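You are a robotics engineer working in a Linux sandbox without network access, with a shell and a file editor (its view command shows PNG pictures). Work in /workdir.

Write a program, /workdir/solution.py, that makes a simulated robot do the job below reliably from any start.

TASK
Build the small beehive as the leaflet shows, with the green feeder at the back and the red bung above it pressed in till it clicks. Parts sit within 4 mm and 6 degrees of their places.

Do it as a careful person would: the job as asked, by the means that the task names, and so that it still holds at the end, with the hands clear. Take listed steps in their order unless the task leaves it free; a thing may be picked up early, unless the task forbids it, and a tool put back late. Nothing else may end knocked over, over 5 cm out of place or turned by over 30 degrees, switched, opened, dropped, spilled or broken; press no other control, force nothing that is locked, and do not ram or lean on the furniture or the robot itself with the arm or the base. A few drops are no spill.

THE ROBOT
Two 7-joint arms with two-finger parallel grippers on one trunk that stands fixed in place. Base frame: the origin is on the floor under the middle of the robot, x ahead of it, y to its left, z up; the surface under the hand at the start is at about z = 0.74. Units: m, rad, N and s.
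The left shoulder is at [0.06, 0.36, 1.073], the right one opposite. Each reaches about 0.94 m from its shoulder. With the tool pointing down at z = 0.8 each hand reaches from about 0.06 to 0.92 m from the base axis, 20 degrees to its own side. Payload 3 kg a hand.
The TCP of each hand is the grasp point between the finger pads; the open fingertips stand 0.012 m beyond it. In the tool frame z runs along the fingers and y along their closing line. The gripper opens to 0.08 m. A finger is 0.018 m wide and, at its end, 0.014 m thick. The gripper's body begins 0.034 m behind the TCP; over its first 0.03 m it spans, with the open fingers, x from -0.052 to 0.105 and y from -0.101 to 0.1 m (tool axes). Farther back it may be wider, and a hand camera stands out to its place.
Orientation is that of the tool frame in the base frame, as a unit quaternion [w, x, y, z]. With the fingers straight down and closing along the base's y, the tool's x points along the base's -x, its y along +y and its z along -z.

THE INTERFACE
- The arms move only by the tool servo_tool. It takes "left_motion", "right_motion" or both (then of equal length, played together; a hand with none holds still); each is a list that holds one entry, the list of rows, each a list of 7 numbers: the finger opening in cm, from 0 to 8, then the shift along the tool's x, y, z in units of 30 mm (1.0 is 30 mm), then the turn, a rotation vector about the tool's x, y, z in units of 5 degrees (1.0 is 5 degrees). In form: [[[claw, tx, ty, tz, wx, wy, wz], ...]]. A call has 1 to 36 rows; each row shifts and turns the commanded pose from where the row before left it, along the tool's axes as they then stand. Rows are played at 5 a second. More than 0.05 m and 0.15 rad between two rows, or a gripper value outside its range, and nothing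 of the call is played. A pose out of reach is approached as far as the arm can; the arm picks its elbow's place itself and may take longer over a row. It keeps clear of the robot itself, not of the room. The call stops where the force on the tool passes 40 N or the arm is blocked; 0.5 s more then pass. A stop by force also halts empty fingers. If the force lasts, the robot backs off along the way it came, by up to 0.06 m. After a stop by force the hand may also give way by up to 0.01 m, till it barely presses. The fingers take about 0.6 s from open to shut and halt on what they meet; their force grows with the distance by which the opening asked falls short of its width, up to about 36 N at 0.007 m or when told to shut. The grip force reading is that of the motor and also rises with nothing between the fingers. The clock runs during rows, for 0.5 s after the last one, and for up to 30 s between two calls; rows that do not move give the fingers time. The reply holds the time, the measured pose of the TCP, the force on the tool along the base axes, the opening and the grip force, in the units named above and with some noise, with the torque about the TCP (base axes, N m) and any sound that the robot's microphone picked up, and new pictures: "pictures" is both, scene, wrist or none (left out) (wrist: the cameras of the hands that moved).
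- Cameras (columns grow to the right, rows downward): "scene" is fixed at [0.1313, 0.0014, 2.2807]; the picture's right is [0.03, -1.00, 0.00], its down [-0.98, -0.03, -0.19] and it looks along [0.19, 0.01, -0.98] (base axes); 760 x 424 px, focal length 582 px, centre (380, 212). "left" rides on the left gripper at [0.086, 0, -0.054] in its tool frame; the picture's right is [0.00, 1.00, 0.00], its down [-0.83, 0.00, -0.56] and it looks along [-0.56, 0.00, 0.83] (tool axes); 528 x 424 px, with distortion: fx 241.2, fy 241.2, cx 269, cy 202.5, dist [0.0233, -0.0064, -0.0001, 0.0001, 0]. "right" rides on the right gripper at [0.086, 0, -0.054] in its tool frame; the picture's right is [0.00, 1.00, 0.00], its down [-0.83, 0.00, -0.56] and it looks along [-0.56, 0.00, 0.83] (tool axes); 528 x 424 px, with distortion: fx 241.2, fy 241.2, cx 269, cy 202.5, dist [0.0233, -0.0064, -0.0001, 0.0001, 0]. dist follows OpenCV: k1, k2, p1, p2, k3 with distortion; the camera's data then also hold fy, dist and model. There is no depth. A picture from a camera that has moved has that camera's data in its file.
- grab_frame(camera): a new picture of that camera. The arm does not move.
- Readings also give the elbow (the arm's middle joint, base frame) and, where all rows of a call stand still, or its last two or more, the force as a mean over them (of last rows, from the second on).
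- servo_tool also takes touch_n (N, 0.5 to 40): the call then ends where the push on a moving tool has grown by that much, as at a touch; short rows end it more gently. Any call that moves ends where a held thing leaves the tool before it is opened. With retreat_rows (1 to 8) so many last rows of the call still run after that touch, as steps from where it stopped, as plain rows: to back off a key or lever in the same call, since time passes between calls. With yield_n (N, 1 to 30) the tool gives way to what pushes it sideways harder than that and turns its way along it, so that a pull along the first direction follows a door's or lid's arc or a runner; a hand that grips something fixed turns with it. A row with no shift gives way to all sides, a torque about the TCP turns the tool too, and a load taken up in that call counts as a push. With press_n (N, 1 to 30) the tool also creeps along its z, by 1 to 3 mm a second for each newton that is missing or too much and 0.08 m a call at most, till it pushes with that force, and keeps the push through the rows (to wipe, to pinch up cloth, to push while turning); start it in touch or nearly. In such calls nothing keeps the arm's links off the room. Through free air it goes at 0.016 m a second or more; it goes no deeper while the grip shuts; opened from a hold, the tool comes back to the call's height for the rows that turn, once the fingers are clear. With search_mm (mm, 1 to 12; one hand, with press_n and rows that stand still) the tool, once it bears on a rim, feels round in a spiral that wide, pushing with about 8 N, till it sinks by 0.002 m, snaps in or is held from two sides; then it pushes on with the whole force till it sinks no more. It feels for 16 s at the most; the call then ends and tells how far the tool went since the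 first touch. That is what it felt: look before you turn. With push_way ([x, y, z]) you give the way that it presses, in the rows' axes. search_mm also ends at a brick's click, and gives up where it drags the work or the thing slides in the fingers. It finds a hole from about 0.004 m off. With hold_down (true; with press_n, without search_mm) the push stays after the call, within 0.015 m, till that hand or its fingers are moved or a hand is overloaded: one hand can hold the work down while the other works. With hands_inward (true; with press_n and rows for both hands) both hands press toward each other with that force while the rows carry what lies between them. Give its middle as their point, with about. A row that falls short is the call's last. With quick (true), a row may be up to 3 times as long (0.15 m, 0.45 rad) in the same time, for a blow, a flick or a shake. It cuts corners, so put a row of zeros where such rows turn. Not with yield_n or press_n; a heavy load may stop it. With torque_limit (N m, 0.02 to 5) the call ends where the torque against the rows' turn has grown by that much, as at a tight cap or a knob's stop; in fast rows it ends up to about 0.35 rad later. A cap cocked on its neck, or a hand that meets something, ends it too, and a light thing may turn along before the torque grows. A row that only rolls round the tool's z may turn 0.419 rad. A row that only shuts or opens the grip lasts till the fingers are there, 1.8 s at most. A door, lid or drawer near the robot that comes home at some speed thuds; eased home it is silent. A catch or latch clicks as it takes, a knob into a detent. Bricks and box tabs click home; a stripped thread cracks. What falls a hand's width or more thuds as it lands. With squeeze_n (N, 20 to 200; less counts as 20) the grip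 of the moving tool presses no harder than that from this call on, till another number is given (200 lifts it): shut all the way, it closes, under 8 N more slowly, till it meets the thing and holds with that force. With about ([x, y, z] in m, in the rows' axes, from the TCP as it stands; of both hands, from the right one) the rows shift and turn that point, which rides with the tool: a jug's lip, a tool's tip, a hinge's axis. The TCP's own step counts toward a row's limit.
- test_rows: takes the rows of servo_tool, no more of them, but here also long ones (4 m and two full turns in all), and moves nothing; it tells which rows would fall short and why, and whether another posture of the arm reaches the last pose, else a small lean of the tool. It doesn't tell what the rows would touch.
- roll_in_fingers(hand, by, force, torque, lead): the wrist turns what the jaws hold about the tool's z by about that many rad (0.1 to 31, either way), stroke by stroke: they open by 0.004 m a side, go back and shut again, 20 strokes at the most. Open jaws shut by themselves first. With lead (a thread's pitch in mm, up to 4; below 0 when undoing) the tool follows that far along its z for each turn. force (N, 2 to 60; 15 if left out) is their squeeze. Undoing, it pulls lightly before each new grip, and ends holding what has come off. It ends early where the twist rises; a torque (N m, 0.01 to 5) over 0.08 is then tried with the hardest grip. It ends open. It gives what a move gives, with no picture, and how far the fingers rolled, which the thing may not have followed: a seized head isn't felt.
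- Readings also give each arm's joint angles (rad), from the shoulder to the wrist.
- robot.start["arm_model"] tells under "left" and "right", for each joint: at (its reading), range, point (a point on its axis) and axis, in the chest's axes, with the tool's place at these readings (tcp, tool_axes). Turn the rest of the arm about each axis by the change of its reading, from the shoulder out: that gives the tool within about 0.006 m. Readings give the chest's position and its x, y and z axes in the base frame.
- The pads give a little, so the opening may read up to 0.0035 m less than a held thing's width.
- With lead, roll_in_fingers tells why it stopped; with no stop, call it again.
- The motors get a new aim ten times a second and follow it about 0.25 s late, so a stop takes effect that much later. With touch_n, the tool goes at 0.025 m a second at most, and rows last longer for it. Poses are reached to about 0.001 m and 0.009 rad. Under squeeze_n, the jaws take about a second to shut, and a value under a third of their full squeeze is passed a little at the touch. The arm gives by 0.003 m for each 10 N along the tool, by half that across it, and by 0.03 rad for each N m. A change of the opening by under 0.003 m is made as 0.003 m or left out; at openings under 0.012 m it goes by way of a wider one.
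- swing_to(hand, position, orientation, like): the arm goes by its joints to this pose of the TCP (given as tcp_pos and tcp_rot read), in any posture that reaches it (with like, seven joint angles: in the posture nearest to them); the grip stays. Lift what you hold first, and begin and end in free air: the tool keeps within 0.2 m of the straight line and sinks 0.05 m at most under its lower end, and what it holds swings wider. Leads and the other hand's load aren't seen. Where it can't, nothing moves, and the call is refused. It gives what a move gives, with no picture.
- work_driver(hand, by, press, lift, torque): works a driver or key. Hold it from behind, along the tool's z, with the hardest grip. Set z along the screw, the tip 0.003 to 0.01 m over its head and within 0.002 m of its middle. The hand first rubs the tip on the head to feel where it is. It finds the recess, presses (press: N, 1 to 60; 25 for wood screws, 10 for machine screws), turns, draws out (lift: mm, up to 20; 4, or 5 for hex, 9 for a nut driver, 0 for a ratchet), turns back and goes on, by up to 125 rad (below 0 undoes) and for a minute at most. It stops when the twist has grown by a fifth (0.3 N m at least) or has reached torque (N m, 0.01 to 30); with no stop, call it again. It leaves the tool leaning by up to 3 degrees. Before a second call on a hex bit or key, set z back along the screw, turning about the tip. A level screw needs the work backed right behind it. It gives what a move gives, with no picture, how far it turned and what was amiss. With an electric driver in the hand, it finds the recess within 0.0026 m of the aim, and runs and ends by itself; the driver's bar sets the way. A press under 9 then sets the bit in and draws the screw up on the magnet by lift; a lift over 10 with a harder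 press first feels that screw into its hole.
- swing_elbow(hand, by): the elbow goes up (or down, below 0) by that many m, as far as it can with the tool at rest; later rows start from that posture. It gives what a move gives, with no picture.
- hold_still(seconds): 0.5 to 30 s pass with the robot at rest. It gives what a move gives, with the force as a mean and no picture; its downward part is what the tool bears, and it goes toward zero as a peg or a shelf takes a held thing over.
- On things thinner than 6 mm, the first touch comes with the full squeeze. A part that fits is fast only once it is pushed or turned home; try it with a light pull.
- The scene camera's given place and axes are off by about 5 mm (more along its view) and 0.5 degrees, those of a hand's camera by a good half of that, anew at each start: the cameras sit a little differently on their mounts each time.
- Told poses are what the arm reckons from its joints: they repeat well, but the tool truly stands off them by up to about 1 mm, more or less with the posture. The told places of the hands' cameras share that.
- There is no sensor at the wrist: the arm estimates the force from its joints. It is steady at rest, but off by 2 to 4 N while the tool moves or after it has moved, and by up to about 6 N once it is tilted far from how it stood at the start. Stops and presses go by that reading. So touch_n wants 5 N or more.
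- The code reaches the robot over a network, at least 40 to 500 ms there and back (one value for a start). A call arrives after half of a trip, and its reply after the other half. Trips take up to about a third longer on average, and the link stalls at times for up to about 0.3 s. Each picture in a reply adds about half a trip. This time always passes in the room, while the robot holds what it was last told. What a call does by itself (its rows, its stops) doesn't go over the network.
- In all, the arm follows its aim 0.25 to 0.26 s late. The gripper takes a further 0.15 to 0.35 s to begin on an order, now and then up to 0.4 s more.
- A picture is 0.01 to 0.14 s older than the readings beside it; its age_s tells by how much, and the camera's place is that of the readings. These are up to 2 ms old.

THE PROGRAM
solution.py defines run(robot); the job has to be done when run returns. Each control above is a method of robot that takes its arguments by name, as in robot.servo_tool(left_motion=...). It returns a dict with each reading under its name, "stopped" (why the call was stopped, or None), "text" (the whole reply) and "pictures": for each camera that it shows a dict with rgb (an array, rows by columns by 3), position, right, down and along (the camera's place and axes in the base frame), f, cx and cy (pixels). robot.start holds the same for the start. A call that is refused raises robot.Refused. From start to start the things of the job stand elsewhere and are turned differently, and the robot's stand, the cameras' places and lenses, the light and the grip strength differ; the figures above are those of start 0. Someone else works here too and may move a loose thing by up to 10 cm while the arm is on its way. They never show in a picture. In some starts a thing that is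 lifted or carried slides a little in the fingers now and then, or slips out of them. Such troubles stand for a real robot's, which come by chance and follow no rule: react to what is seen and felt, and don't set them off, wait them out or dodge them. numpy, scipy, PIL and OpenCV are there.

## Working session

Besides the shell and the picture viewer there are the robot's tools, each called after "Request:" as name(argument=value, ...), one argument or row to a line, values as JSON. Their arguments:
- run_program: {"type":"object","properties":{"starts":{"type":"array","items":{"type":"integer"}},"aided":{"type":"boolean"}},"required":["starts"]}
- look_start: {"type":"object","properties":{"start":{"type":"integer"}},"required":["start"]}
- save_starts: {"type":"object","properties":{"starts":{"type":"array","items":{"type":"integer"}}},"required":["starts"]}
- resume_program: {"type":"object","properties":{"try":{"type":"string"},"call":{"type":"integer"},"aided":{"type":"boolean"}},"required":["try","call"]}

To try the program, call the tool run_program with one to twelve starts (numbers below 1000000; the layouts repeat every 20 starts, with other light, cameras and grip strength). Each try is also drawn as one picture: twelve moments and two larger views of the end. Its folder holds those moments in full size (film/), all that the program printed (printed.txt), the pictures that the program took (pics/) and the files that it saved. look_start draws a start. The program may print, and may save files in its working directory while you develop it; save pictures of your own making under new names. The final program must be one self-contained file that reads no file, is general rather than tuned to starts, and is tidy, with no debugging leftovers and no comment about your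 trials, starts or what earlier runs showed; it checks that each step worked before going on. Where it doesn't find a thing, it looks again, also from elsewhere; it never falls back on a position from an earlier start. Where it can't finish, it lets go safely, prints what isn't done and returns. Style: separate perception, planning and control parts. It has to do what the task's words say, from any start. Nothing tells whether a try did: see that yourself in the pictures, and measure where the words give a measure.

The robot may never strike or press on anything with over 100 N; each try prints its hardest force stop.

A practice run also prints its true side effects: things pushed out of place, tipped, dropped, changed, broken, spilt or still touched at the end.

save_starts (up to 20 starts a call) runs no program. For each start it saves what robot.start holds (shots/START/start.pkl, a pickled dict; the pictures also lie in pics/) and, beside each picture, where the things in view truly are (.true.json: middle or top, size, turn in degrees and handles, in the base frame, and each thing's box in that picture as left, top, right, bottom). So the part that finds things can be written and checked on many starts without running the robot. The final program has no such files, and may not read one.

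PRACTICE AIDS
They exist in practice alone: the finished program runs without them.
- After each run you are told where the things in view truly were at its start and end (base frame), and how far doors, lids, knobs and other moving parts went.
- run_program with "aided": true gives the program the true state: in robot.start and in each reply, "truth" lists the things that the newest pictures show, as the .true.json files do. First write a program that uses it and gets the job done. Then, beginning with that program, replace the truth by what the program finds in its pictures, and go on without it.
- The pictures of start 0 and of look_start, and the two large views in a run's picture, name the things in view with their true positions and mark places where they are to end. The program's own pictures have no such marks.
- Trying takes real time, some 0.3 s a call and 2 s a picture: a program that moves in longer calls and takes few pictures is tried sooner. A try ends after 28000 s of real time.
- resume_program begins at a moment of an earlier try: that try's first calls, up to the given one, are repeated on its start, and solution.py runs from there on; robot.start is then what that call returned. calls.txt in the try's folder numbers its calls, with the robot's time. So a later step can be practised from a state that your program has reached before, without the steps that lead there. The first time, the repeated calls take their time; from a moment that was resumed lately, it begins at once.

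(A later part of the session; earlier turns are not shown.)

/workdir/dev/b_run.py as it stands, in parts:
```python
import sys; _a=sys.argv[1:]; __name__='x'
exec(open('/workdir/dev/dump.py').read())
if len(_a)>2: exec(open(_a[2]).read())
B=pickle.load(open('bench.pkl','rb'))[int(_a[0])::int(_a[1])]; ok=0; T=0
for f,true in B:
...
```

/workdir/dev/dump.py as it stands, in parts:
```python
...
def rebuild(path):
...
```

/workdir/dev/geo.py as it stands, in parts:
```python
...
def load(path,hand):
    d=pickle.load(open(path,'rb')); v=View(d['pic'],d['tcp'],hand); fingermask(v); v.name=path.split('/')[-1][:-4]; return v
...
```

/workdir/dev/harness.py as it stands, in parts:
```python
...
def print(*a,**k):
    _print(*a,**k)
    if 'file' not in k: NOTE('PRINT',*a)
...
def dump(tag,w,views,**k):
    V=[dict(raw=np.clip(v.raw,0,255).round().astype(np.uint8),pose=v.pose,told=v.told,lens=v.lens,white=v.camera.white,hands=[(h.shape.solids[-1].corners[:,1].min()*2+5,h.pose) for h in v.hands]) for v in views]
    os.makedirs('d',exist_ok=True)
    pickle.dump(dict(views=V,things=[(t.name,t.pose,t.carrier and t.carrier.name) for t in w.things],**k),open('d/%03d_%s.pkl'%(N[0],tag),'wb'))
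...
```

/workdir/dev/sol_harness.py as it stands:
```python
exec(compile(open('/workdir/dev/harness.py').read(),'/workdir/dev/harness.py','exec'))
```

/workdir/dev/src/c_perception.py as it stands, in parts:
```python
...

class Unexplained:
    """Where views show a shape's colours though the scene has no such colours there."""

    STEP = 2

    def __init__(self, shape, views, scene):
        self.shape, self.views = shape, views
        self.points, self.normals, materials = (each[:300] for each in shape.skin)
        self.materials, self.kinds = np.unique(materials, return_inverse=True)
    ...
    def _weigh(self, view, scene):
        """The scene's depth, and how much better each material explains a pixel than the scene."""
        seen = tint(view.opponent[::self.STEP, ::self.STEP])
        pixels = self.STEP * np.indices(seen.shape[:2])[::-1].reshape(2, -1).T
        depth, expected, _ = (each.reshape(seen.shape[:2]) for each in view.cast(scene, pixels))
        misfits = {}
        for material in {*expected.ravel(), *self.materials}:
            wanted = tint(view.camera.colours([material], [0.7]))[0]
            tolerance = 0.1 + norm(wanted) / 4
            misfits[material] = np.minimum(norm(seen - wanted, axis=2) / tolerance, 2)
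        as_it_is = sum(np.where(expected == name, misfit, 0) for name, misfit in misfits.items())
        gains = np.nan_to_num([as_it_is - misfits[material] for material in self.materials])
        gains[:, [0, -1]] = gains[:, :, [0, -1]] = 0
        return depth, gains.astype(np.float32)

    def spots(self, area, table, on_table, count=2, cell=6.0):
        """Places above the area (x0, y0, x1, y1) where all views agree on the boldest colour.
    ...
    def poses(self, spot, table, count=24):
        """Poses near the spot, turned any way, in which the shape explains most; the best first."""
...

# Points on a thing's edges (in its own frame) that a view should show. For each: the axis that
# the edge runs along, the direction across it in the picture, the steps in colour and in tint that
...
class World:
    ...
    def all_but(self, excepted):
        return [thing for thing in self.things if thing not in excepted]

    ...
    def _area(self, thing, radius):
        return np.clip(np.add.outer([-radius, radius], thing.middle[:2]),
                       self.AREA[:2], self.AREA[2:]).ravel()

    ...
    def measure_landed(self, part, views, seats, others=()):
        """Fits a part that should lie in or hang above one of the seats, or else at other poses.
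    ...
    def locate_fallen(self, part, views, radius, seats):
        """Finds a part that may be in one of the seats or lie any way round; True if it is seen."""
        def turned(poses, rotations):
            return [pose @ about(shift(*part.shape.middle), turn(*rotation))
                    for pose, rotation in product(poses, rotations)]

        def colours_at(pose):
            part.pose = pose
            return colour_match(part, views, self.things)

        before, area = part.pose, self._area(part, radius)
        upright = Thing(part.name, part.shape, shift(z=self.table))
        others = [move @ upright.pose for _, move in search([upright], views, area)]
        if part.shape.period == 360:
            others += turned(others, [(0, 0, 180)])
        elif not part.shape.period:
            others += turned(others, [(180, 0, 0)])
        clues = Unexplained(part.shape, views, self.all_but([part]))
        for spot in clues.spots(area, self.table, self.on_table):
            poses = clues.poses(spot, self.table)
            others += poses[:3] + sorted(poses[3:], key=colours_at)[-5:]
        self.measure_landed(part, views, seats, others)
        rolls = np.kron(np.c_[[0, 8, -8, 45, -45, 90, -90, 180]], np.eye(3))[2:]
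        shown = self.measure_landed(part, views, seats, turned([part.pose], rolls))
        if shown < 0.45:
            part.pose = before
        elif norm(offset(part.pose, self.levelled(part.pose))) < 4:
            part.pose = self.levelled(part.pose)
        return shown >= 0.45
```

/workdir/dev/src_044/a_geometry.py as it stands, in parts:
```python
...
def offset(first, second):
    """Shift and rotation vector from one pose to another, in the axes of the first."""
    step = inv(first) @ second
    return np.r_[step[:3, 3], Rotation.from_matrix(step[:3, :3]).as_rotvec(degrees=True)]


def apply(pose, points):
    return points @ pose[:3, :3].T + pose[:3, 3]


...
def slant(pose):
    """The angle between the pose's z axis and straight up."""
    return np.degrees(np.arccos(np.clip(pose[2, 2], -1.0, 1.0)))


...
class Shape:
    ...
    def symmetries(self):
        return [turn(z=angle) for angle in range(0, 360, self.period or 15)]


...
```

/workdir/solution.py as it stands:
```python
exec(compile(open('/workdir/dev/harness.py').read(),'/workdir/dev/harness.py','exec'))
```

```bash
cd /workdir/dev/src; cat d_planning.py
```

```text
# ==========================================================================================
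# Planning
# ==========================================================================================

DOWN = turn(y=180)
LEAFLET_HEIGHT = 270.0


def tool_pose(position, heading, pitch=0.0):
    """Fingers down, the camera behind them as seen along the heading; pitch lifts them ahead."""
    return shift(*position) @ turn(z=heading) @ turn(y=-pitch) @ DOWN


def viewpoint(target, distance, heading, pitch):
    """The tool pose at which the hand's camera looks at the target from that far."""
    return tool_pose(target, heading, pitch) @ shift(-86 + 0.56 * distance, 0, 54 - 0.83 * distance)


class Reach:
    """What one arm can reach with its elbow up."""

    def __init__(self, side, start):
        self.sign = 1 if side == "left" else -1
        self.shoulder = 1000 * np.add(start["chest position"], start["arm_model"][side]["point"][0])

    def _split(self, pose):
        """Position, lean from straight down and heading, counted as the last joint gets there."""
        axis = np.cross([0, 0, -1], pose[:3, 2])
        lean = axis / max(norm(axis), 1e-9) * (180 - slant(pose))
        heading = bearing((turn(*-lean) @ pose)[:3, 1]) - 90
        neutral = self._neutral_heading(pose)
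        return np.r_[pose[:3, 3], lean, neutral + wrap(heading - neutral)]

    def _neutral_heading(self, pose):
        return bearing(self._flange(pose) - self.shoulder) - 45 * self.sign

    @staticmethod
    def _flange(pose):
        return pose[:3, 3] - 210 * pose[:3, 2]

    def line(self, start, goal, stride):
        """Poses along the straight way, turning the way round that the last joint allows."""
        first, step = self._split(start), self._split(goal) - self._split(start)
        count = 1 + int(max(norm(step[:3]) / stride, (norm(step[3:6]) + abs(step[6])) / 7.5))
        return [motion(at[:6]) @ turn(z=at[6]) @ DOWN
                for at in first + np.outer(np.arange(1, count + 1) / count, step)]

    def strain(self, pose):
        """0 for a comfortable pose, more near the limits of the elbow or last joint, inf beyond."""
        outward = self._flange(pose) - self.shoulder
        across = outward - pose[:3, 2] * (outward @ pose[:3, 2])
        stretch = norm(outward - 88 * across / norm(across))
        twist = abs(self._split(pose)[6] - self._neutral_heading(pose))
        return (squeeze(stretch - 228, 30) + squeeze(704 - stretch, 30) + squeeze(150 - twist, 30)
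                + twist / 500 + max(0, -self.sign * pose[1, 3]) / 200)

    def column_strain(self, pose, height):
        """The worst strain on the way straight up from the pose."""
        return max(self.strain(raised(pose, rise)) for rise in np.linspace(0, height, 4))


def squeeze(room, comfortable):
    """The cost of having less room than is comfortable."""
    return np.inf if room < 0 else 2 * max(0.0, 1 - room / comfortable)


class Grip:
    """A tool pose in a part's frame, with the fingers' reading on the part and opening round it."""

    def __init__(self, cost, pose, width, opening):
        self.cost, self.pose, self.width, self.opening = cost, pose, width, opening


def top_grips(width, opening, spots, headings, pitches=(0, 12, -12, 24, -24)):
    """Grips from above at spots (x, y, height of the fingertips, cost)."""
    def pose(x, y, tips, heading, pitch):
        angle = np.radians(pitch)
        return tool_pose((x, y, tips + 12 * np.cos(angle) + 9 * abs(np.sin(angle))), heading, pitch)

    return [Grip(cost, pose(x, y, tips, heading, pitch), width, opening)
            for (x, y, tips, cost), heading, pitch in product(spots, headings, pitches)]


def pinches(width, points, frames):
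    """Grips from all round at the points, closing along the y axis of one of the frames."""
    return [Grip(back / 8, shift(*point) @ frame @ turn(y=angle) @ turn(z=flip) @ shift(z=-back),
                 width, width + 14) for point, frame, angle, flip, back
            in product(points, frames, range(0, 360, 15), (0, 180), (0, 4, 6.5, 8.5))]


# How a part is handled: its grips when upright and when it has fallen over, how far above its seat
# it can first touch the hive and where the fit gets snug, how far it may slide home once let go,
# and whether it hides the hive from the hand's camera.
Handling = namedtuple("Handling", "grips pinches entry snug fall hides",
                      defaults=((), 0, 0, 0, False))

ALONG_X, ALONG_Y, ALL_ROUND = (0, 180), (90, -90), range(0, 360, 15)
ACROSS_Y, ACROSS_Z = [np.eye(4)], [turn(x=90)]
ACROSS_ANY = [turn(z=angle) for angle in range(0, 180, 15)]

ENTRANCE = Handling(
    top_grips(13.2, 26, [(x, 0, 2.5, abs(x) / 30) for x in (0, 13, -13, 26, -26, 38, -38, 57, -57)],
              ALONG_X, (0, 12, -12, 24, -24, -36, -45)),
    pinches(13.2, [(x, 0, 7.7) for x in (30, -30, 52, -52)], ACROSS_Y)
    + pinches(14.6, [(x, 0, 7.7) for x in (30, -30, 52, -52)], ACROSS_Z), entry=27, snug=27)
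BODY = Handling(
    top_grips(13.5, 34, [(s * 64.5, 0, z, (z - 83) / 20) for s in SIDES for z in (83, 90)], ALONG_Y)
    + top_grips(13.5, 34, [(0, s * 94, z, (z - 70) / 20) for s in SIDES for z in (83, 90)],
                ALONG_X), entry=11, snug=11, hides=True)
FRAME = Handling(
    top_grips(14, 20, [(x, 0, 73, abs(x) / 30) for x in (0, 25, -25)]
              + [(x, 0, 81, 3) for x in (0, 40, -40)], ALONG_X),
    pinches(9.5, [(s * 63.5, 0, 81) for s in SIDES], ACROSS_Z)
    + pinches(13, [(-46, 0, 40), (46, 0, 40), (-46, 0, 6), (46, 0, 6), (0, 0, 6), (-56, 0, 80),
                   (56, 0, 80)], ACROSS_Y), entry=96, snug=24, fall=20)
BOARD = Handling(top_grips(13.5, 32, [(0, 0, 7.5, 0)], ALONG_Y), entry=8, snug=8, hides=True)
CAGE = Handling(top_grips(22.5, 40, [(0, 0, 43, 0)], ALL_ROUND),
                pinches(12.5, [(0, 0, 22)], ACROSS_ANY), entry=41, snug=41)
BUNG = Handling(top_grips(26.5, 42, [(0, 0, 8.5, 0)], ALL_ROUND),
                pinches(26.5, [(0, 0, 16), (0, 0, 11)], ACROSS_ANY), entry=6, snug=6, fall=3)
ROOF = Handling(top_grips(15.8, 34, [(0, 0, 69, 0)], ALONG_Y), entry=15, snug=15, hides=True)
STAND = Handling(top_grips(13.5, 32, [(s * 64.5, y, 72, abs(y) / 40)
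                                      for s in SIDES for y in (0, 87, -87)], ALONG_Y))


class Part(Thing):
    """A thing that can be handled. If it belongs in the hive, it has a seat in a receiver."""

    def __init__(self, name, shape, pose, handling, receiver=None, seat=None, carrier=None):
        super().__init__(name, shape, pose, carrier)
        self.handling, self.receiver, self.seat = handling, receiver, seat
        self.seated = False
        self.failed_grips, self.drags = [], 0
        self.rests = []

    @property
    def home(self):
        return self.receiver.pose @ self.seat

    def is_over_home(self, aside, proud, tilt=20):
        """Whether it is turned as at home, with top, corners and tilt off by less than that."""
        top = np.r_[self.shape.middle[:2], self.shape.high[2]]
        period = self.shape.period
        twist = wrap(offset(self.home, self.pose)[5] * 360 / period) * period / 360 if period else 0
        return (norm((apply(self.pose, top) - apply(self.home, top))[:2]) < aside
                and np.max(self.heights - apply(self.home, self.shape.corners)[:, 2]) < proud
                and abs(twist) < 5 and slant(self.pose) < tilt)


def cloud_of(things):
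    return np.vstack([apply(thing.pose, thing.shape.cloud) for thing in things])


def fingertip_grips(part):
    """Ways to bear on the part from above with the fingers closed; others after each drag."""
    cloud, middle = cloud_of([part]), part.middle[:2]
    outer = apply(part.pose, np.roll(part.shape.skin[0], 12 * part.drags, axis=0)[:12])[:, :2]
    spots = [(*at, under.max() + 2, norm(at - middle) / 40)
             for at in (middle, *(0.75 * outer + 0.25 * middle))
             if (under := cloud[norm(cloud[:, :2] - at, axis=1) < 17, 2]).size]
    return [Grip(grip.cost, inv(part.pose) @ grip.pose, 0, 0)
            for grip in top_grips(0, 0, spots, ALL_ROUND, (0, 15, -15, 30, -30))]


def clearance(tool, opening, cloud):
    """How far the hand stays from the points; all but the fingers must keep 3 mm more."""
    x0, x1, y0, y1, _, z1 = hand_boxes(opening).T
    x, y, z = (cloud @ tool[:3, :3] - tool[:3, 3] @ tool[:3, :3]).T
    near = (abs(x - 28) < 95) & (abs(y) < 115) & (z < np.where(abs(x) < 20, 23, -20))
    x, y, z = x[near, None], y[near, None], z[near, None]
    gaps = np.maximum(0, [np.maximum(x0 - x, x - x1), np.maximum(y0 - y, y - y1), z - z1])
    return np.min(norm(gaps, axis=0) - 3 * (z1 < -30), initial=11)


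def lowest_point(tool, opening):
    boxes = hand_boxes(opening).reshape(-1, 3, 2)
    return tool[2, 3] + (boxes * tool[2, :3, None]).min(axis=2).sum(axis=1).min()


def lean_cost(tool):
    """The cost of not pointing the fingers straight down."""
    lean = 180 - slant(tool)
    return lean / 40 if lean < 50 else np.inf


Grasp = namedtuple("Grasp", "cost side grip")
# A way to seat a held part: in which of its symmetric poses, and how far short of home to let go.
Placing = namedtuple("Placing", "cost symmetry short")
# Where a held part is offered to the other hand, and how that takes it.
Handover = namedtuple("Handover", "cost pose grasp")
# A move of a part over the table, as a shift and rotation vector in its own axes.
Slide = namedtuple("Slide", "part grasp step")
Option = namedtuple("Option", "cost pose")
by_cost = attrgetter("cost")


def cheapest(options):
    return min((option for option in options if option.cost < np.inf), key=by_cost, default=None)


def stepped(pose, distance, heading):
    """The pose moved that far over the table."""
    return shift(*distance * turn(z=heading)[:2, 0]) @ pose


class Planner:
    """Chooses arms, grips and ways from what the world model holds."""

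    HANDOVERS, HANDOVER_OPENING = 2, 18

    def __init__(self, reaches, world):
        self.reaches, self.world = reaches, world

    def _cloud_near(self, place, without):
        cloud = cloud_of(self.world.all_but(without))
        return cloud[norm(cloud[:, :2] - place[:2], axis=1) < 400]

    def holds(self, part, grips):
        """All ways to take hold of the part where it is by these grips, the easiest first."""
        own, others, found = cloud_of([part]), self._cloud_near(part.middle, [part]), []
        for grip in grips:
            tool = part.pose @ grip.pose
            cost = grip.cost + lean_cost(tool)
            if (cost == np.inf or lowest_point(tool, grip.opening) < self.world.table + 1
                    or clearance(tool, grip.opening, own) < 0.5):
                continue
            cost += squeeze(clearance(tool, grip.opening, others) - 1, 9)
            for side, reach in self.reaches.items():
                total = (cost + reach.column_strain(tool, 130)
                         + 2 * part.failed_grips.count((side, grip)))
                if total < np.inf:
                    found.append(Grasp(total, side, grip))
        return sorted(found, key=by_cost)

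    def placing(self, side, part, grip, slack=0):
        """The best way to seat the part, held by that grip; None if there is none.

        If the fingers need it, the part may be let go higher than it should by the slack.
        """
        handling, found = part.handling, []
        if lean_cost(part.home @ grip.pose) == np.inf:
            return None
        cloud = self._cloud_near(part.home[:3, 3], [part])
        for symmetry in part.shape.symmetries():
            tool = part.home @ symmetry @ grip.pose
            cost = lean_cost(tool) + self.reaches[side].column_strain(tool, handling.entry + 40)
            for short in range(handling.fall + slack + 1 if cost < np.inf else 0):
                room = clearance(raised(tool, short), grip.opening, cloud) - 1
                if room >= 0:
                    found.append(Placing(cost + squeeze(room, 9), symmetry, short))
                    break
        return cheapest(found)

    def grasp(self, part):
        """The best arm and grip for both taking the part and seating it; None if there is none."""
        def best_of(grips, count):
            return cheapest(islice((
                grasp._replace(cost=grasp.cost + then.cost) for grasp in self.holds(part, grips)
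                if (then := self._onward(grasp.side, part, grasp.grip, handovers))), count))

        handovers = self.HANDOVERS if slant(part.pose) > 20 else 0
        upright = best_of(part.handling.grips, 10)
        return upright if upright or not handovers else best_of(part.handling.pinches, 6)

    def _onward(self, side, part, grip, handovers):
        """How to seat a held part, or else to pass it on, at most that often; None if no way."""
        placing = self.placing(side, part, grip)
        return placing if placing or not handovers else self.handover(side, part, grip, handovers)

    def handover(self, side, part, grip, handovers):
        """How the other hand can take over the part, upright, from that grip; None if it can't."""
        def hand(held):
            return apply(held.pose, hand_shape(round(held.width + self.HANDOVER_OPENING)).cloud)

        def awkwardness(taking):
            """The hands must neither point the same way nor straight at each other."""
            alike = grip.pose[:3, 2] @ taking.pose[:3, 2]
            return (taking.cost + lean_cost(taking.pose) + 4 * max(0.0, -0.3 - alike)
                    if -0.93 < alike < 0.8 else np.inf)

        def options():
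            for taking in sorted(part.handling.grips, key=awkwardness):
                if awkwardness(taking) == np.inf:
                    break
                room = min(clearance(taking.pose, taking.width + self.HANDOVER_OPENING, giver),
                           clearance(grip.pose, grip.opening, hand(taking))) - 2
                if room >= 0 and (then := self._onward(other, part, taking, handovers - 1)):
                    cost, pose = self._meeting({side: grip, other: taking})
                    yield Handover(2 + cost + awkwardness(taking) + then.cost + squeeze(room, 6),
                                   pose, Grasp(0, other, taking))

        giver, other = hand(grip), "left" if side == "right" else "right"
        return cheapest(islice(options(), 8))

    def _meeting(self, grips):
        """The easiest pose of a part at which two hands, holding it so, point down and inward."""
        left, right = (grips[side].pose[:3] for side in ("left", "right"))
        leftward, up = right[:, 2] - left[:, 2], -right[:, 2] - left[:, 2]
        axes = np.array([np.cross(leftward, up), leftward, up])
        level = np.eye(4)
        level[:3, :3] = axes / norm(axes, axis=1, keepdims=True)
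        centred = level @ shift(*-(left[:, 3] + right[:, 3]) / 2)
        options = []
        for x, heading in product((480, 420, 540), (0, 20, -20, 40, -40)):
            pose = shift(x, 0, self.world.table + 320) @ turn(z=heading) @ centred
            strain = sum(self.reaches[side].strain(pose @ grip.pose @ shift(z=-back)) / 2
                         for side, grip in grips.items() for back in (0, 110))
            options.append(Option(strain + abs(heading) / 60, pose))
        return min(options, key=by_cost)

    def pressing(self, part):
        """The arm and tool pose that lay the closed fingertips on the part's top, at home.

        A leaning tool tilts the part, so it leans only as much as the arm's reach demands.
        """
        def cost(choice):
            side, tool = choice
            return 180 - slant(tool) + self.reaches[side].column_strain(tool, 45)

        top = apply(part.home, np.array([0, 0, part.shape.high[2]]))
        tools = [tool_pose(top, heading, pitch) @ shift(-pitch / 3, 0, -12)
                 for heading, pitch in product(ALL_ROUND, range(-12, 13, 3))]
        return min(product(self.reaches, tools), key=cost)

    def slides(self, part, grips, goals, leaving=()):
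        """For those goals that allow it, a way to slide the part there by one of the grips.

        On its way it may touch the things that it is leaving.
        """
        def fits(pose):
            points = apply(pose, part.shape.cloud[::3])
            return (self.world.on_table(points).mean() > 0.9
                    and obstacles.query(points, distance_upper_bound=5)[0].min() == np.inf)

        holds, group = self.holds(part, grips), self.world.group(part)
        cloud = self._cloud_near(part.middle, group)
        obstacles = KDTree(self._cloud_near(part.middle, [*group, *leaving]))
        for goal in goals if holds else ():
            step = offset(part.pose, goal)
            way = [part.pose @ motion(step * share) for share in np.linspace(1, 0.125, 8)]
            if not all(map(fits, way)):
                continue
            for grasp in holds[:30]:
                if all(clearance(tool, grasp.grip.opening, cloud) >= 1
                       and self.reaches[grasp.side].column_strain(tool, 130) < np.inf
                       for tool in way @ grasp.grip.pose):
                    yield Slide(part, grasp, step)
                    break

    def _movable_near(self, part):
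        """The loose parts round the part, from itself outward."""
        return sorted((thing for thing in self.world.things if isinstance(thing, Part)
                       and not thing.carrier and norm(thing.middle - part.middle) < 250),
                      key=lambda thing: norm(thing.middle - part.middle))

    def room_for(self, part):
        """A slide of the part, or else of a neighbour, after which it can be taken; or None."""
        for thing in self._movable_near(part) if slant(part.pose) < 20 else ():
            turns = (0, 30, -30, 60, -60) if thing is part else (0,)
            goals = [stepped(thing.pose, distance, way) @ turn(z=by)
                     for distance, by, way in product((40, 65, 90, 120), turns, range(0, 360, 30))]
            for slide in self.slides(thing, thing.handling.grips, goals):
                with self.world.supposing(thing, thing.pose @ motion(slide.step)):
                    if any(self.placing(grasp.side, part, grasp.grip)
                           for grasp in self.holds(part, part.handling.grips)[:4]
                           if slant(grasp.grip.pose) > 160 and grasp.cost < 2.5):
                        return slide
        return None

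    def way_out(self, part):
        """A drag of the part, or else a slide of a neighbour, that leaves it in more open table."""
        def crowding(thing, goal):
            with self.world.supposing(thing, goal):
                others = cloud_of(self.world.all_but([part]) if thing is part else [thing])
                return np.sum(np.exp(-(norm((others - part.middle)[:, :2], axis=1) / 90) ** 2)) + 20

        for thing in self._movable_near(part):
            now = crowding(thing, thing.pose)
            goals = [Option(crowding(thing, goal) / now + distance / 600, goal)
                     for distance, way in product((50, 80, 110, 150), ALL_ROUND)
                     for goal in [stepped(thing.pose, distance, way)]]
            goals = [goal.pose for goal in sorted(goals, key=by_cost) if goal.cost < 0.9]
            grips = fingertip_grips(part) if thing is part else thing.handling.grips
            if slide := next(self.slides(thing, grips, goals, leaving=[part]), None):
                return slide
        return None

    def viewpoint(self, side, target, distance, pitch, heading, other_arm):
        """A comfortable pose for looking at the target, as near to that heading as may be.

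        It keeps above the leaflet, and half the distance from the other arm (shoulder, hand).
        """
        def option(by, far, lean):
            pose = viewpoint(target, far * distance, heading + by, pitch + lean)
            too_low = self.world.table + LEAFLET_HEIGHT - lowest_point(pose, 80)
            too_near = distance / 2 - distance_to_segment((pose @ shift(z=-140))[:3, 3], *other_arm)
            return Option(abs(by) / 40 + abs(far - 1) * 10 + abs(lean) / 15
                          + self.reaches[side].strain(pose)
                          + max(0, too_low) / 10 + max(0, too_near) / 10, pose)

        choices = product(range(-180, 180, 15), (1, 0.85), (0, -15, 15))
        return min((option(*choice) for choice in choices), key=by_cost).pose


def kit(table):
    """The loose things in groups, not yet in their places, and the parts in the leaflet's order."""
    rest = shift(z=table)
    floor = Thing("floor", floor_shape(), rest)
    stand = Part("frame stand", stand_shape(), rest, STAND)
    entrance = Part("entrance block", entrance_shape(), rest, ENTRANCE, floor, shift(0, -94, 28))
    body = Part("body", body_shape(), rest, BODY, floor, shift(z=44))
    frames = [Part("comb frame" if source else "feeder", comb_shape() if source else feeder_shape(),
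                   rest @ shift(0, source * SLOT_PITCH, 10.2), FRAME, body,
                   shift(0, slot * SLOT_PITCH, 17.3), carrier=stand)
              for source, slot in ((0, 2), (2, 1), (1, 0), (-1, -1), (-2, -2))]
    board = Part("crown board", board_shape(), rest, BOARD, body, shift(z=105.3))
    bung = Part("bung", bung_shape(), rest, BUNG, board, shift(*FEED_HOLE, -0.4))
    cage = Part("queen cage", cage_shape(), rest, CAGE, board, shift(*CAGE_HOLE, -34.9))
    roof = Part("roof", roof_shape(), rest, ROOF, body, shift(z=99))
    groups = [[floor], [body], [stand, *frames], [roof], [board], [entrance], [cage], [bung],
              [Thing("cage block", block_shape(), rest)]]
    return groups, [entrance, body, *frames, board, bung, cage, roof]
```

```bash
cd /workdir/dev/src; cat e_control.py; sleep 100; cat /tmp/a.txt /tmp/b.txt
```

```text
# ==========================================================================================
# Control
# ==========================================================================================

class Trouble(Exception):
    """A step did not work; the message says what was seen or felt."""


class OutOfReach(Trouble):
    """An arm stopped short of its goal without touching anything."""


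class Arm:
    """One arm. It keeps track of the pose it was last told, since rows start from there."""

    ROWS_PER_CALL = 36
    BEDDING, HARDEST = 25, 36  # Pressing forces in N, after a click and before one.

    def __init__(self, robot, side):
        self.robot, self.side = robot, side
        self.reading = robot.start
        self.reach = Reach(side, robot.start)
        self.camera = Camera()
        self.aim, self.opening = self.pose, 80.0
        self.clicked = False
        self.held, self.grip = None, None

    @property
    def pose(self):
        w, x, y, z = self.reading[self.side + "_tcp_rot"]
        pose = shift(*1000 * np.array(self.reading[self.side + "_tcp_pos"]))
        pose[:3, :3] = Rotation.from_quat([x, y, z, w]).as_matrix()
        return pose

    @property
    def width(self):
        return 1000 * self.reading[self.side + "_gripper_width"]

    @property
    def force_down(self):
        return self.reading[self.side + "_contact_force"][2]

    @property
    def joints(self):
        return self.reading[self.side + "_joint angles"]

    @property
    def wound_up(self):
        """Whether the shoulder's two turning joints have drifted toward their limits."""
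        return max(abs(self.joints[0]), abs(self.joints[2])) > 1.7

    @property
    def hand(self):
        return Thing("hand", hand_shape(round(self.width)), self.pose)

    @property
    def middle(self):
        """The middle of the hand's casing."""
        return apply(self.pose, np.array([0, 0, -70]))

    def hold(self, part, grip):
        """Notes that the hand holds the part, as it is now believed to lie, by such a grip."""
        self.held = part
        self.grip = Grip(grip.cost, inv(part.pose) @ self.pose, grip.width, grip.opening)

    def move(self, goal, stride=40.0, **options):
        """Goes to the goal in a straight line; returns why it was stopped, or None."""
        poses = [self.aim, *self.reach.line(self.aim, goal, stride)]
        stop = self._play(poses + [poses[-1]], **options)
        drift = offset(self.aim, self.pose)
        self.aim = self.aim @ motion(drift * (1.0 if norm(drift[:3]) > 1.8 else 0.4))
        return stop

    def feel(self, goal, force=9):
        """Goes slowly toward the goal; returns True if it touched something on the way."""
        return bool(self.move(goal, stride=5, touch_n=force))

    def press_home(self):
        """Presses down in small steps past a click, till the part is bedded; True if it clicked."""
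        self.clicked, rest = False, self.force_down
        for _ in range(22):
            stop = self._play([self.aim, *[raised(self.aim, -2.0)] * 3])
            if stop or self.force_down - rest > (self.BEDDING if self.clicked else self.HARDEST):
                break
        return self.clicked

    def set_fingers(self, opening):
        """Opens or closes the fingers and waits till they are at rest."""
        self.opening = opening
        self._play([self.aim] * 2)
        for _ in range(3):
            width = self.width
            self._play([self.aim] * 2)
            if abs(self.width - width) < 1:
                break

    def raise_elbow(self):
        """Brings the elbow back up; left to itself, it drifts aside and winds the shoulder up."""
        for _ in range(2):
            if abs(self.joints[2]) > 0.45:
                with suppress(self.robot.Refused):
                    self.reading = self.robot.swing_elbow(hand=self.side, by=0.3)
                self._follow_held()

    def unwind(self):
        """Swings to the same pose with the elbow up; this needs free air all round."""
        swing = np.radians(bearing(self.pose[:3, 3] - self.reach.shoulder))
        with suppress(self.robot.Refused):
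            self.reading = self.robot.swing_to(
                hand=self.side, position=self.reading[self.side + "_tcp_pos"],
                orientation=self.reading[self.side + "_tcp_rot"],
                like=[swing, -0.4, 0, 2.5, 0, 1, swing])
            self.aim = self.pose

    def _play(self, poses, **options):
        units = np.repeat([30.0, 5.0], 3)
        for first in range(0, len(poses) - 1, self.ROWS_PER_CALL):
            batch = poses[first:first + self.ROWS_PER_CALL + 1]
            rows = [[self.opening / 10, *(offset(a, b) / units).tolist()]
                    for a, b in zip(batch, batch[1:])]
            try:
                self.reading = self.robot.servo_tool(
                    **{self.side + "_motion": [rows]}, pictures="none", **options)
            except self.robot.Refused as refusal:
                raise Trouble(f"a move of the {self.side} arm was refused ({refusal})") from None
            self.clicked |= bool(re.search("heard: .*(snap|click)", self.reading["text"]))
            fell_short = "out of reach" in self.reading["text"]
            self.aim = self.pose if self.reading["stopped"] or fell_short else batch[-1]
            self._follow_held()
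            if fell_short:
                raise OutOfReach(f"the {self.side} arm could not reach its goal")
            if self.reading["stopped"]:
                return self.reading["stopped"]
        return None

    def _follow_held(self):
        if part := self.held:
            part.pose = self.pose @ inv(self.grip.pose)
            if self.width < self.grip.width - 5:
                self.held = None
                raise Trouble(f"the {part.name} slipped out of the fingers")
020_start18/d/184_fallen.pkl comb frame [530.18 210.48 794.11] 0 0.89 -> True [148.94 -45.16 -11.11] 18 0.22 0.80
029_start14/d/805_fallen.pkl bung [628.45  75.06 753.03] 36 0.72 -> True [ 0.84  1.1  -2.93] 37 0.56 0.86
035_start213/d/350_fallen.pkl bung [695.33 114.64 753.43] 87 0.54 -> True [ 0.06 -3.44  0.53] 15 0.60 0.86
020_start6/d/052_fallen.pkl entrance block [628.05 424.44 746.87] 0 0.89 -> True [-0.01 -0.07 -0.25] 90 0.96 0.89
020_start9/d/135_fallen.pkl comb frame [426.78 437.68 793.06] 3 0.81 -> True [  67.89 -174.94  -13.91] 32 0.74 0.96
029_start14/d/815_fallen.pkl bung [629.27  75.93 752.32] 36 0.88 -> True [-1.89  1.92 -1.76] 32 0.92 0.92
034_start204/d/201_fallen.pkl comb frame [444.16 137.35 798.59] 81 0.57 -> False [-60.17  -4.67 163.18] 105 0.03 0.27
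034_start204/d/244_fallen.pkl comb frame [445.03 134.57 798.99] 80 0.59 -> False [-61.05  -1.89 162.77] 103 0.04 0.28
035_start214/d/101_fallen.pkl entrance block [476.63 231.04 790.59] 91 0.79 -> True [0.56 0.22 1.68] 58 0.71 0.98
```

```bash
cd /workdir/dev; cat /tmp/a.txt /tmp/b.txt | tail -12; cat > /tmp/t3.py <<'E'
import sys; _a=sys.argv[1:]; __name__='x'
exec(open('/workdir/dev/dump.py').read())
B=[b for b in pickle.load(open('bench.pkl','rb')) if not any(k in b[0] for k in ('start18/d/184','start9/d/135'))]
src=open('src/c_perception.py').read(); cls=src[src.index('class Unexplained'):src.index('# Points on a thing')]
VAR={'base':'as_it_is - misfits[material]','a':'as_it_is - 1.5 * misfits[material] + 0.25','b':'as_it_is - 2 * misfits[material] + 0.5','c':'np.minimum(as_it_is,1.2) - 1.5 * misfits[material] + 0.25','d':'np.minimum(as_it_is,1.2) - misfits[material]'}
tot={k:[0,0,0] for k in VAR}
for f,true in B[int(_a[0])::2]:
    w,V,t,d=rebuild(f); t.pose=true; m=t.middle
    if len(V)>3 or slant(true)<12 or t.name not in('comb frame','feeder','queen cage','bung'): continue
    row=[]
    for k,v in VAR.items():
        exec(cls.replace('as_it_is - misfits[material]',v))
        c=Unexplained(t.shape,V,w.all_but([t])); spot=min(c.spots(w._area(t,230),w.table,lambda p:np.ones(p.shape[:-1],bool)),key=lambda s:norm(s-m))
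        P=c.poses(spot,w.table,16); good=[norm(apply(p,t.shape.middle)-m)<.2*t.shape.radius and min(norm(offset(true@s,p)[3:]) for s in t.shape.symmetries())<20 for p in P]
        row.append(f"{k} {sum(good):2d}/{good.index(True) if any(good) else '-'}"); tot[k][0]+=sum(good); tot[k][1]+=any(good[:3]); tot[k][2]+=any(good)
    print(f[8:-11],t.name,*row,sep='\t',flush=True)
print(tot)
E
sleep 45; pgrep -f b_run; (python /tmp/t3.py 0 > /tmp/c.txt 2>&1 &) ; timeout 520 python /tmp/t3.py 1 > /tmp/d.txt 2>&1; cat /tmp/c.txt /tmp/d.txt;  tail -n 3 /tmp/a.txt /tmp/b.txt
```

```text
020_start18/d/184_fallen.pkl comb frame [530.18 210.48 794.11] 0 0.89 -> True [148.94 -45.16 -11.11] 18 0.22 0.80
029_start14/d/805_fallen.pkl bung [628.45  75.06 753.03] 36 0.72 -> True [ 0.84  1.1  -2.93] 37 0.56 0.86
035_start213/d/350_fallen.pkl bung [695.33 114.64 753.43] 87 0.54 -> True [ 0.06 -3.44  0.53] 15 0.60 0.86
020_start6/d/052_fallen.pkl entrance block [628.05 424.44 746.87] 0 0.89 -> True [-0.01 -0.07 -0.25] 90 0.96 0.89
020_start9/d/135_fallen.pkl comb frame [426.78 437.68 793.06] 3 0.81 -> True [  67.89 -174.94  -13.91] 32 0.74 0.96
029_start14/d/815_fallen.pkl bung [629.27  75.93 752.32] 36 0.88 -> True [-1.89  1.92 -1.76] 32 0.92 0.92
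034_start204/d/201_fallen.pkl comb frame [444.16 137.35 798.59] 81 0.57 -> False [-60.17  -4.67 163.18] 105 0.03 0.27
034_start204/d/244_fallen.pkl comb frame [445.03 134.57 798.99] 80 0.59 -> False [-61.05  -1.89 162.77] 103 0.04 0.28
035_start214/d/101_fallen.pkl entrance block [476.63 231.04 790.59] 91 0.79 -> True [0.56 0.22 1.68] 58 0.71 0.98
10482
10484
020_start14/d/131	comb frame	base  4/0	a  2/0	b  2/0	c  0/-	d  2/0
020_start16/d/332	comb frame	base 10/0	a  8/0	b  8/1	c  8/0	d  8/0
020_start2/d/180	comb frame	base 10/0	a  8/0	b  7/0	c  1/0	d  7/0
020_start2/d/392	queen cage	base 15/0	a 15/0	b 15/0	c 14/0	d 15/0
020_start6/d/362	comb frame	base 13/0	a 12/0	b 10/0	c  3/0	d 12/0
020_start7/d/111	feeder	base  4/0	a  5/0	b  5/0	c  4/0	d  5/0
020_start9/d/160	comb frame	base  4/0	a  4/0	b  5/0	c  1/0	d  2/0
025_start13/d/162	feeder	base  3/0	a  3/0	b  3/0	c  3/0	d  4/0
029_start14/d/805	bung	base  0/-	a  0/-	b  0/-	c  0/-	d  0/-
029_start14/d/906	bung	base 15/0	a 13/0	b 13/0	c  3/0	d 14/0
030_start18/d/353	comb frame	base  4/0	a  4/0	b  6/0	c  5/0	d  6/0
035_start209/d/276	comb frame	base  6/0	a  3/0	b  0/-	c  0/-	d  0/-
035_start212/d/189	comb frame	base  5/2	a  2/3	b  1/0	c  0/-	d  0/-
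035_start213/d/350	bung	base  2/1	a  2/0	b  4/0	c  0/-	d  0/-
035_start213/d/401	bung	base  3/7	a  8/0	b 10/0	c  5/0	d 10/0
035_start214/d/280	comb frame	base  6/0	a  6/0	b  3/0	c  2/0	d  6/0
035_start215/d/138	feeder	base  1/0	a  2/0	b  2/0	c  2/3	d  2/1
035_start216/d/185	comb frame	base  5/0	a  8/0	b  6/0	c  5/0	d  6/0
035_start216/d/235	comb frame	base  4/0	a  4/0	b  4/0	c  3/0	d  3/0
035_start217/d/186	comb frame	base  1/0	a  4/1	b  2/2	c  4/1	d  3/2
035_start217/d/397	queen cage	base 11/0	a  8/0	b  8/0	c  7/0	d  8/0
020_start0/d/179	comb frame	base 10/0	a 10/0	b  9/0	c  8/0	d 11/0
020_start13/d/130	feeder	base  7/0	a  6/0	b  7/0	c  7/0	d  8/0
020_start15/d/205	comb frame	base  4/0	a  5/0	b  7/0	c  6/0	d  4/0
020_start16/d/255	comb frame	base  1/0	a  5/0	b  3/0	c  3/0	d  3/0
020_start2/d/365	queen cage	base 12/0	a 11/0	b 11/0	c 10/0	d 10/0
020_start6/d/426	comb frame	base  6/0	a  6/0	b  7/0	c  5/0	d  6/0
020_start9/d/301	comb frame	base  5/0	a  6/0	b  6/0	c  6/0	d  7/0
025_start13/d/149	feeder	base  1/0	a  1/0	b  3/0	c  3/0	d  3/0
025_start13/d/175	feeder	base  4/0	a  3/0	b  3/0	c  4/0	d  3/0
028_start6/d/459	comb frame	base  4/0	a  7/0	b  7/0	c  5/0	d  7/0
029_start14/d/815	bung	base  1/15	a  1/14	b  0/-	c  0/-	d  0/-
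030_start18/d/340	comb frame	base  7/0	a  6/0	b  6/0	c  5/0	d  6/0
032_start16/d/362	comb frame	base  6/0	a  5/0	b  8/0	c  4/0	d  7/0
034_start204/d/201	comb frame	base  0/-	a  1/1	b  3/0	c  4/0	d  0/-
034_start204/d/244	comb frame	base  0/-	a  1/7	b  4/0	c  4/0	d  0/-
035_start207/d/137	comb frame	base  5/0	a  4/0	b  5/0	c  5/0	d  5/0
035_start213/d/376	bung	base  0/-	a  0/-	b  0/-	c  0/-	d  0/-
035_start216/d/210	comb frame	base  4/0	a  0/-	b  0/-	c  0/-	d  1/0
035_start217/d/226	comb frame	base  1/3	a  2/1	b  1/0	c  0/-	d  3/0
035_start217/d/411	queen cage	base 14/0	a 13/0	b  6/0	c  5/0	d  6/0
044_start307/d/054	bung	base  3/0	a  1/0	b  0/-	c  0/-	d  0/-
{'base': [np.int64(95), 16, 18], 'a': [np.int64(94), 17, 19], 'b': [np.int64(96), 17, 17], 'c': [np.int64(84), 16, 16], 'd': [np.int64(90), 16, 16]}
==> /tmp/a.txt <==
029_start14/d/805_fallen.pkl bung [628.45  75.06 753.03] 36 0.72 -> True [ 0.84  1.1  -2.93] 37 0.56 0.86
035_start213/d/350_fallen.pkl bung [695.33 114.64 753.43] 87 0.54 -> True [ 0.06 -3.44  0.53] 15 0.60 0.86
42 of 45 time 828

==> /tmp/b.txt <==
035_start214/d/101_fallen.pkl entrance block [476.63 231.04 790.59] 91 0.79 -> True [0.56 0.22 1.68] 58 0.71 0.98
044_start307/d/020_fallen.pkl bung [627.1  -27.26 900.51] 5 0.69 -> True [-47.18  -8.79  31.4 ] 180 0.73 0.84
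38 of 45 time 780
```

```bash
cd /workdir/dev; python - <<'E'
p='src/c_perception.py'; s=open(p).read()
s=s.replace("""        gains = np.nan_to_num([as_it_is - misfits[material] for material in self.materials])
""","""        gains = np.nan_to_num([as_it_is + 0.25 - 1.5 * misfits[name] for name in self.materials])
""")
s=s.replace("""        rolls = np.kron(np.c_[[0, 8, -8, 45, -45, 90, -90, 180]], np.eye(3))[2:]
        shown = self.measure_landed(part, views, seats, turned([part.pose], rolls))
""","""        rolls = [angle * axis for angle in (8, -8, 45, -45, 90, -90, 180) for axis in np.eye(3)]
        shown = self.measure_landed(part, views, seats, [part.pose, *turned([part.pose], rolls)])
""")
open(p,'w').write(s)
E
cat resume.py; cat plan2; ls ../runs/042_start312/d | grep state | tail -8; sed -n 270,300p ../runs/040_start312/calls.txt | cut -c1-150; cat ../runs/040_start312/printed.txt
```

```text
# resumes a run made without the harness, with the world model of another run of the same start; dev/plan2: "run call count"
def _run(robot):
    r=dict(robot.r.hold_still(seconds=0.5)); run,n,count=open('/workdir/dev/plan2').read().split()
    f=glob.glob('/workdir/runs/%s/d/%03d_state_*.pkl'%(run,int(n)))[0]; d=pickle.load(open(f,'rb'))
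    robot.start=dict(r,arm_model=d['model']); b=Builder(robot); part=restore(b,f)
    for a in b.arms.values(): a.reading=r; a.aim=a.pose; a.opening=a.width
    try:
        i=b.parts.index(part); b.find(part)
        for p in b.parts[i:i+int(count)]: b.persist(p,b.install)
        print('done')
    except Trouble as t: print('Stopped',t)
    b.withdraw()
042_start307 286 1
163_state_install.pkl
190_state_install.pkl
216_state_install.pkl
240_state_install.pkl
273_state_install.pkl
300_state_press.pkl
318_state_install.pkl
344_state_install.pkl
270 615.7 s servo_tool
271 616.8 s servo_tool
272 619.2 s servo_tool
273 620.9 s servo_tool
274 621.2 s grab_frame
275 621.7 s grab_frame
276 625.7 s servo_tool
277 626.8 s swing_elbow
278 627.9 s swing_elbow
279 631.8 s servo_tool
280 632.1 s grab_frame
281 633.9 s servo_tool
282 635.0 s servo_tool
283 640.2 s servo_tool
284 642.2 s servo_tool
285 644.2 s servo_tool
286 645.2 s servo_tool
287 645.6 s grab_frame
288 648.0 s servo_tool
289 652.2 s servo_tool
290 656.7 s servo_tool
291 658.8 s servo_tool
292 661.0 s servo_tool
293 665.9 s servo_tool
294 667.0 s swing_elbow
295 668.1 s swing_elbow
296 668.5 s grab_frame
297 673.0 s servo_tool
298 674.1 s swing_elbow
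299 675.3 s swing_elbow
300 675.6 s grab_frame
Trouble: could not take the crown board: the fingers closed to 0 mm.
Trouble: the bung slipped out of the fingers.
Trouble: the bung did not click.
Trouble: the bung did not click.
The hive is built.
```

```bash
cd /workdir/dev; echo "042_start312 273 1" > plan2; cmp sol_harness.py ../solution.py && echo same
```

```text
same
```

Request:
resume_program(
  try="040_start312",
  call=292,
  aided=true,
)

```text
start 312: the program ran to its end; ended at 1093 s after 170 calls; force stops 1, the hardest at 40 N; side effects: none; picture: runs/045_start312/film.png
truly, at the start (base frame, m): hive floor middle [0.696, 0.113, 0.767], turned 90.0 degrees; entrance block middle [0.681, 0.533, 0.748], turned -127.0 degrees; hive body middle [0.838, 0.357, 0.796], turned 102.0 degrees; comb frame middle [0.558, 0.385, 0.793], turned 9.0 degrees; comb frame middle [0.563, 0.351, 0.793], turned 9.0 degrees; comb frame middle [0.573, 0.284, 0.793], turned 9.0 degrees; comb frame middle [0.578, 0.25, 0.793], turned 9.0 degrees; frame feeder middle [0.568, 0.317, 0.793], turned 9.0 degrees; crown board middle [0.504, -0.103, 0.751], turned 6.0 degrees; queen cage middle [0.496, -0.359, 0.767], turned 81.0 degrees; hive roof middle [0.697, -0.106, 0.782], turned -3.0 degrees; feed bung middle [0.457, -0.258, 0.75], turned -1.0 degrees; cage block middle [0.57, -0.275, 0.755], turned -90.0 degrees; frame stand middle [0.568, 0.317, 0.789], turned 9.0 degrees; leaflet middle [0.965, -0.261, 0.873], turned -79.0 degrees
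truly, at the end (base frame, m): hive floor middle [0.696, 0.113, 0.767], turned 90.0 degrees; hive body middle [0.678, 0.112, 0.84], turned 90.0 degrees; comb frame middle [0.712, 0.113, 0.844], turned -90.0 degrees; crown board middle [0.677, 0.113, 0.901], turned 90.0 degrees; queen cage middle [0.496, -0.359, 0.767], turned 81.0 degrees; hive roof middle [0.697, -0.106, 0.782], turned -3.0 degrees; feed bung middle [0.609, 0.142, 0.899], turned 45.0 degrees
Trouble: could not take the bung: it is not seen in the fingers as it should be.
Trouble: could not take the bung: it is not seen in the fingers as it should be.
done
```

```bash
cd /workdir/dev; cut -c1-200 ../runs/045_start312/log.txt
```

```text
  2  670   short ['right hand out of reach, approached as far as the arm can: row 1']
  7  679 locate queen cage True 0.67 [ 495.5 -358.1  768. ] -0.0 0.1s
  7  679 locate cage block True 0.88 [ 570.2 -274.3  755. ] -0.0 0.0s
  7  679 landed bung 0.8 [-475.1  104.1 -132.   -18.9 -178.5    0. ] 1.6s
  7  679 landed bung 0.81 [-359.6  327.7 -132.3  -64.6 -167.7   -0. ] 1.5s
  7  679 fallen bung True [ 506.2 -335.3  749.1] 179 6.8s
  7  679 plan bung None 0.2s
  7  679 room_for bung None 0.0s
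  7  679 way_out bung ('bung', 'right', 0, array([ -5.5,  -2.8, -14.1]), 0, array([ 106.1, -106.1,    0. ]), array([-0., -0., -0.])) 1.6s
 12  706   stop right stopped in row 7 (right hand): the force on the tool passed its limit at 40 N (the readings are from after the stop) [0.5302, -0.3487, 0.7724] [-1.8, 0.0, 1.0] []
 18  723   short ['right hand out of reach, approached as far as the arm can: row 1']
 21  729   short ['right hand out of reach, approached as far as the arm can: row 1']
 22  730   short ['right hand out of reach, approached as far as the arm can: row 1']
 23  730 locate queen cage True 0.71 [ 496.1 -357.7  767.8] -0.0 0.1s
 23  730 locate cage block True 0.88 [ 570.4 -274.2  754.5] -0.0 0.0s
 23  730 landed bung 0.65 [ -31.1  488.6 -132.5 -123.8 -130.2   -0. ] 1.7s
 23  730 landed bung 0.76 [-488.7  -31.8 -132.2   -8.1 -179.4    0. ] 1.6s
 23  730 fallen bung True [ 514.5 -340.3  749.2] 179 7.0s
 23  730 plan bung None 0.1s
 23  730 room_for bung None 0.0s
 23  730 way_out bung ('bung', 'right', 0, array([ -4.5,  -1.3, -14.2]), 0, array([ 106.1, -106.1,   -0. ]), array([ 0., -0., -0.])) 1.7s
 34  774   short ['right hand out of reach, approached as far as the arm can: row 1']
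 37  780   short ['right hand out of reach, approached as far as the arm can: row 1']
 38  781   short ['right hand out of reach, approached as far as the arm can: row 1']
 39  781 locate queen cage True 0.71 [ 495.9 -357.6  767.6] -0.0 0.1s
 39  781 locate cage block True 0.89 [ 570.2 -274.2  754.1] 0.0 0.0s
 39  781 landed bung 0.72 [ -88.5 -488.3 -132.3  102.8 -147.4   -0. ] 1.6s
 39  781 landed bung 0.72 [ -88.5 -488.3 -132.3  102.8 -147.4   -0. ] 1.6s
 39  781 fallen bung True [ 521.7 -348.2  749.1] 179 7.0s
 39  781 plan bung None 0.1s
 39  781 room_for bung None 0.0s
 39  781 way_out bung ('bung', 'right', 0, array([ -3.2,  -0.6, -14.1]), 0, array([ 106.1, -106.1,    0. ]), array([-0.,  0.,  0.])) 1.6s
 50  825   short ['right hand out of reach, approached as far as the arm can: row 1']
 53  831   short ['right hand out of reach, approached as far as the arm can: row 1']
 54  832   short ['right hand out of reach, approached as far as the arm can: row 1']
 55  832 locate queen cage True 0.78 [ 495.8 -357.3  767.5] -0.0 0.1s
 55  832 locate cage block True 0.88 [ 570.1 -273.9  753.9] -0.3 0.0s
 55  832 landed bung 0.8 [ 451.1 -210.5 -132.   171.2  -54.4   -0. ] 1.7s
 55  832 landed bung 0.8 [ 451.1 -210.5 -132.   171.2  -54.4   -0. ] 1.7s
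 55  832 fallen bung True [ 523.7 -350.1  749.4] 180 7.4s
 55  832 plan bung ('right', 10.8, array([-1.1, -1.9,  2.8]), 165) 1.1s
 58  851 locate bung True 0.79 [ 523.9 -350.7  749.4] -110.9 0.1s
 65  864 held bung 0.0 [ 0. -0.  0.  0.  0. -0.] 0.0s
 68  869 PRINT Trouble: could not take the bung: it is not seen in the fingers as it should be.
 73  884   short ['right hand out of reach, approached as far as the arm can: row 1']
 76  890   short ['right hand out of reach, approached as far as the arm can: row 1']
 77  891   short ['right hand out of reach, approached as far as the arm can: row 1']
 78  891 locate queen cage True 0.76 [ 496.4 -357.7  767.3] -0.0 0.1s
 78  891 locate cage block True 0.88 [ 570.4 -274.1  753.7] -0.2 0.1s
 78  891 landed bung 0.78 [ 319.8  381.5 -132.1  169.5   59.7   -0. ] 1.5s
 78  891 landed bung 0.78 [ 319.8  381.5 -132.1  169.5   59.7   -0. ] 1.6s
 78  891 fallen bung True [ 524.1 -350.1  749.3] 180 7.0s
 78  891 plan bung ('right', 10.9, array([-1.6, -1.6,  2.8]), 165) 1.1s
 80  906   short ['right hand out of reach, approached as far as the arm can: row 1']
 81  907   short ['right hand out of reach, approached as far as the arm can: row 1']
 83  911 locate bung True 0.86 [ 524.  -350.4  749.3] -111.8 0.1s
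 90  924 held bung 0.0 [-0.  0. -0.  0. -0. -0.] 0.0s
 93  929 PRINT Trouble: could not take the bung: it is not seen in the fingers as it should be.
 96  937   short ['right hand out of reach, approached as far as the arm can: row 1']
 97  938   short ['right hand out of reach, approached as far as the arm can: row 1']
100  945   short ['right hand out of reach, approached as far as the arm can: row 1']
101  946   short ['right hand out of reach, approached as far as the arm can: row 1']
104  952   short ['right hand out of reach, approached as far as the arm can: row 1']
105  952 locate queen cage True 0.64 [ 495.6 -357.5  767.3] -0.0 0.0s
105  952 locate cage block True 0.87 [ 570.3 -273.8  753.6] -0.0 0.0s
105  952 landed bung 0.71 [ -43.2  495.3 -132.7  134.5  119.    -0. ] 1.6s
105  952 landed bung 0.71 [ -43.2  495.3 -132.7  134.5  119.    -0. ] 1.5s
105  952 fallen bung True [ 523.8 -349.4  748.7] 180 6.9s
105  952 plan bung ('right', 12.5, array([-1.1, -1.9,  2.8]), 165) 1.0s
107  965   short ['right hand out of reach, approached as far as the arm can: row 1']
108  966   short ['right hand out of reach, approached as far as the arm can: row 1']
110  970 locate bung True 0.83 [ 523.1 -349.4  748.7] -112.3 0.1s
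117  983 held bung 0.62 [-0.9 -0.  -0.7  0.   0.  -0. ] 0.0s
124 1006 held bung 0.43 [-1.   0.1 -1.   0.  -0.1 -0. ] 0.2s
137 1036   short ['left hand out of reach, approached as far as the arm can: row 1']
139 1038 held bung 0.84 [-3.1  0.4  1.7 -0.1  0.   0. ] 0.0s
139 1038 hive floor 0.87 [-0.3 -0.3  0.3  0.   0.   0.1] entrance block [772.1 111.9 776.2] 0.4s
141 1042   lowered bung [ 1.9  0.6 -4.2 -0.   0.   0.1] 0
142 1042 held bung 0.86 [-0.5 -0.   0.6  0.   0.2 -0. ] 0.0s
149 1054 hive floor 0.92 [-0.6  0.7 -0.2 -0.1  0.  -0.2] bung [608.4 140.5 904.3] 0.7s
149 1054 landed bung 0.93 [ 0.  -0.1  4.8  0.4  0.6  0. ] 0.1s
159 1072   stop left None [0.6091, 0.1398, 0.9216] [-3.0, 1.9, 16.4] ['heard: snap']
166 1081 hive floor 0.89 [ 0.6 -1.7  0.4  0.   0.   0. ] bung [609.8 141.2 899.6] 0.7s
166 1081 landed bung 0.94 [ 0.2  0.  -0.  -0.4  0.  -0. ] 0.1s
166 1081 PRINT done
168 1088   short ['left hand out of reach, approached as far as the arm can: row 1']
169 1093 END real 313
```

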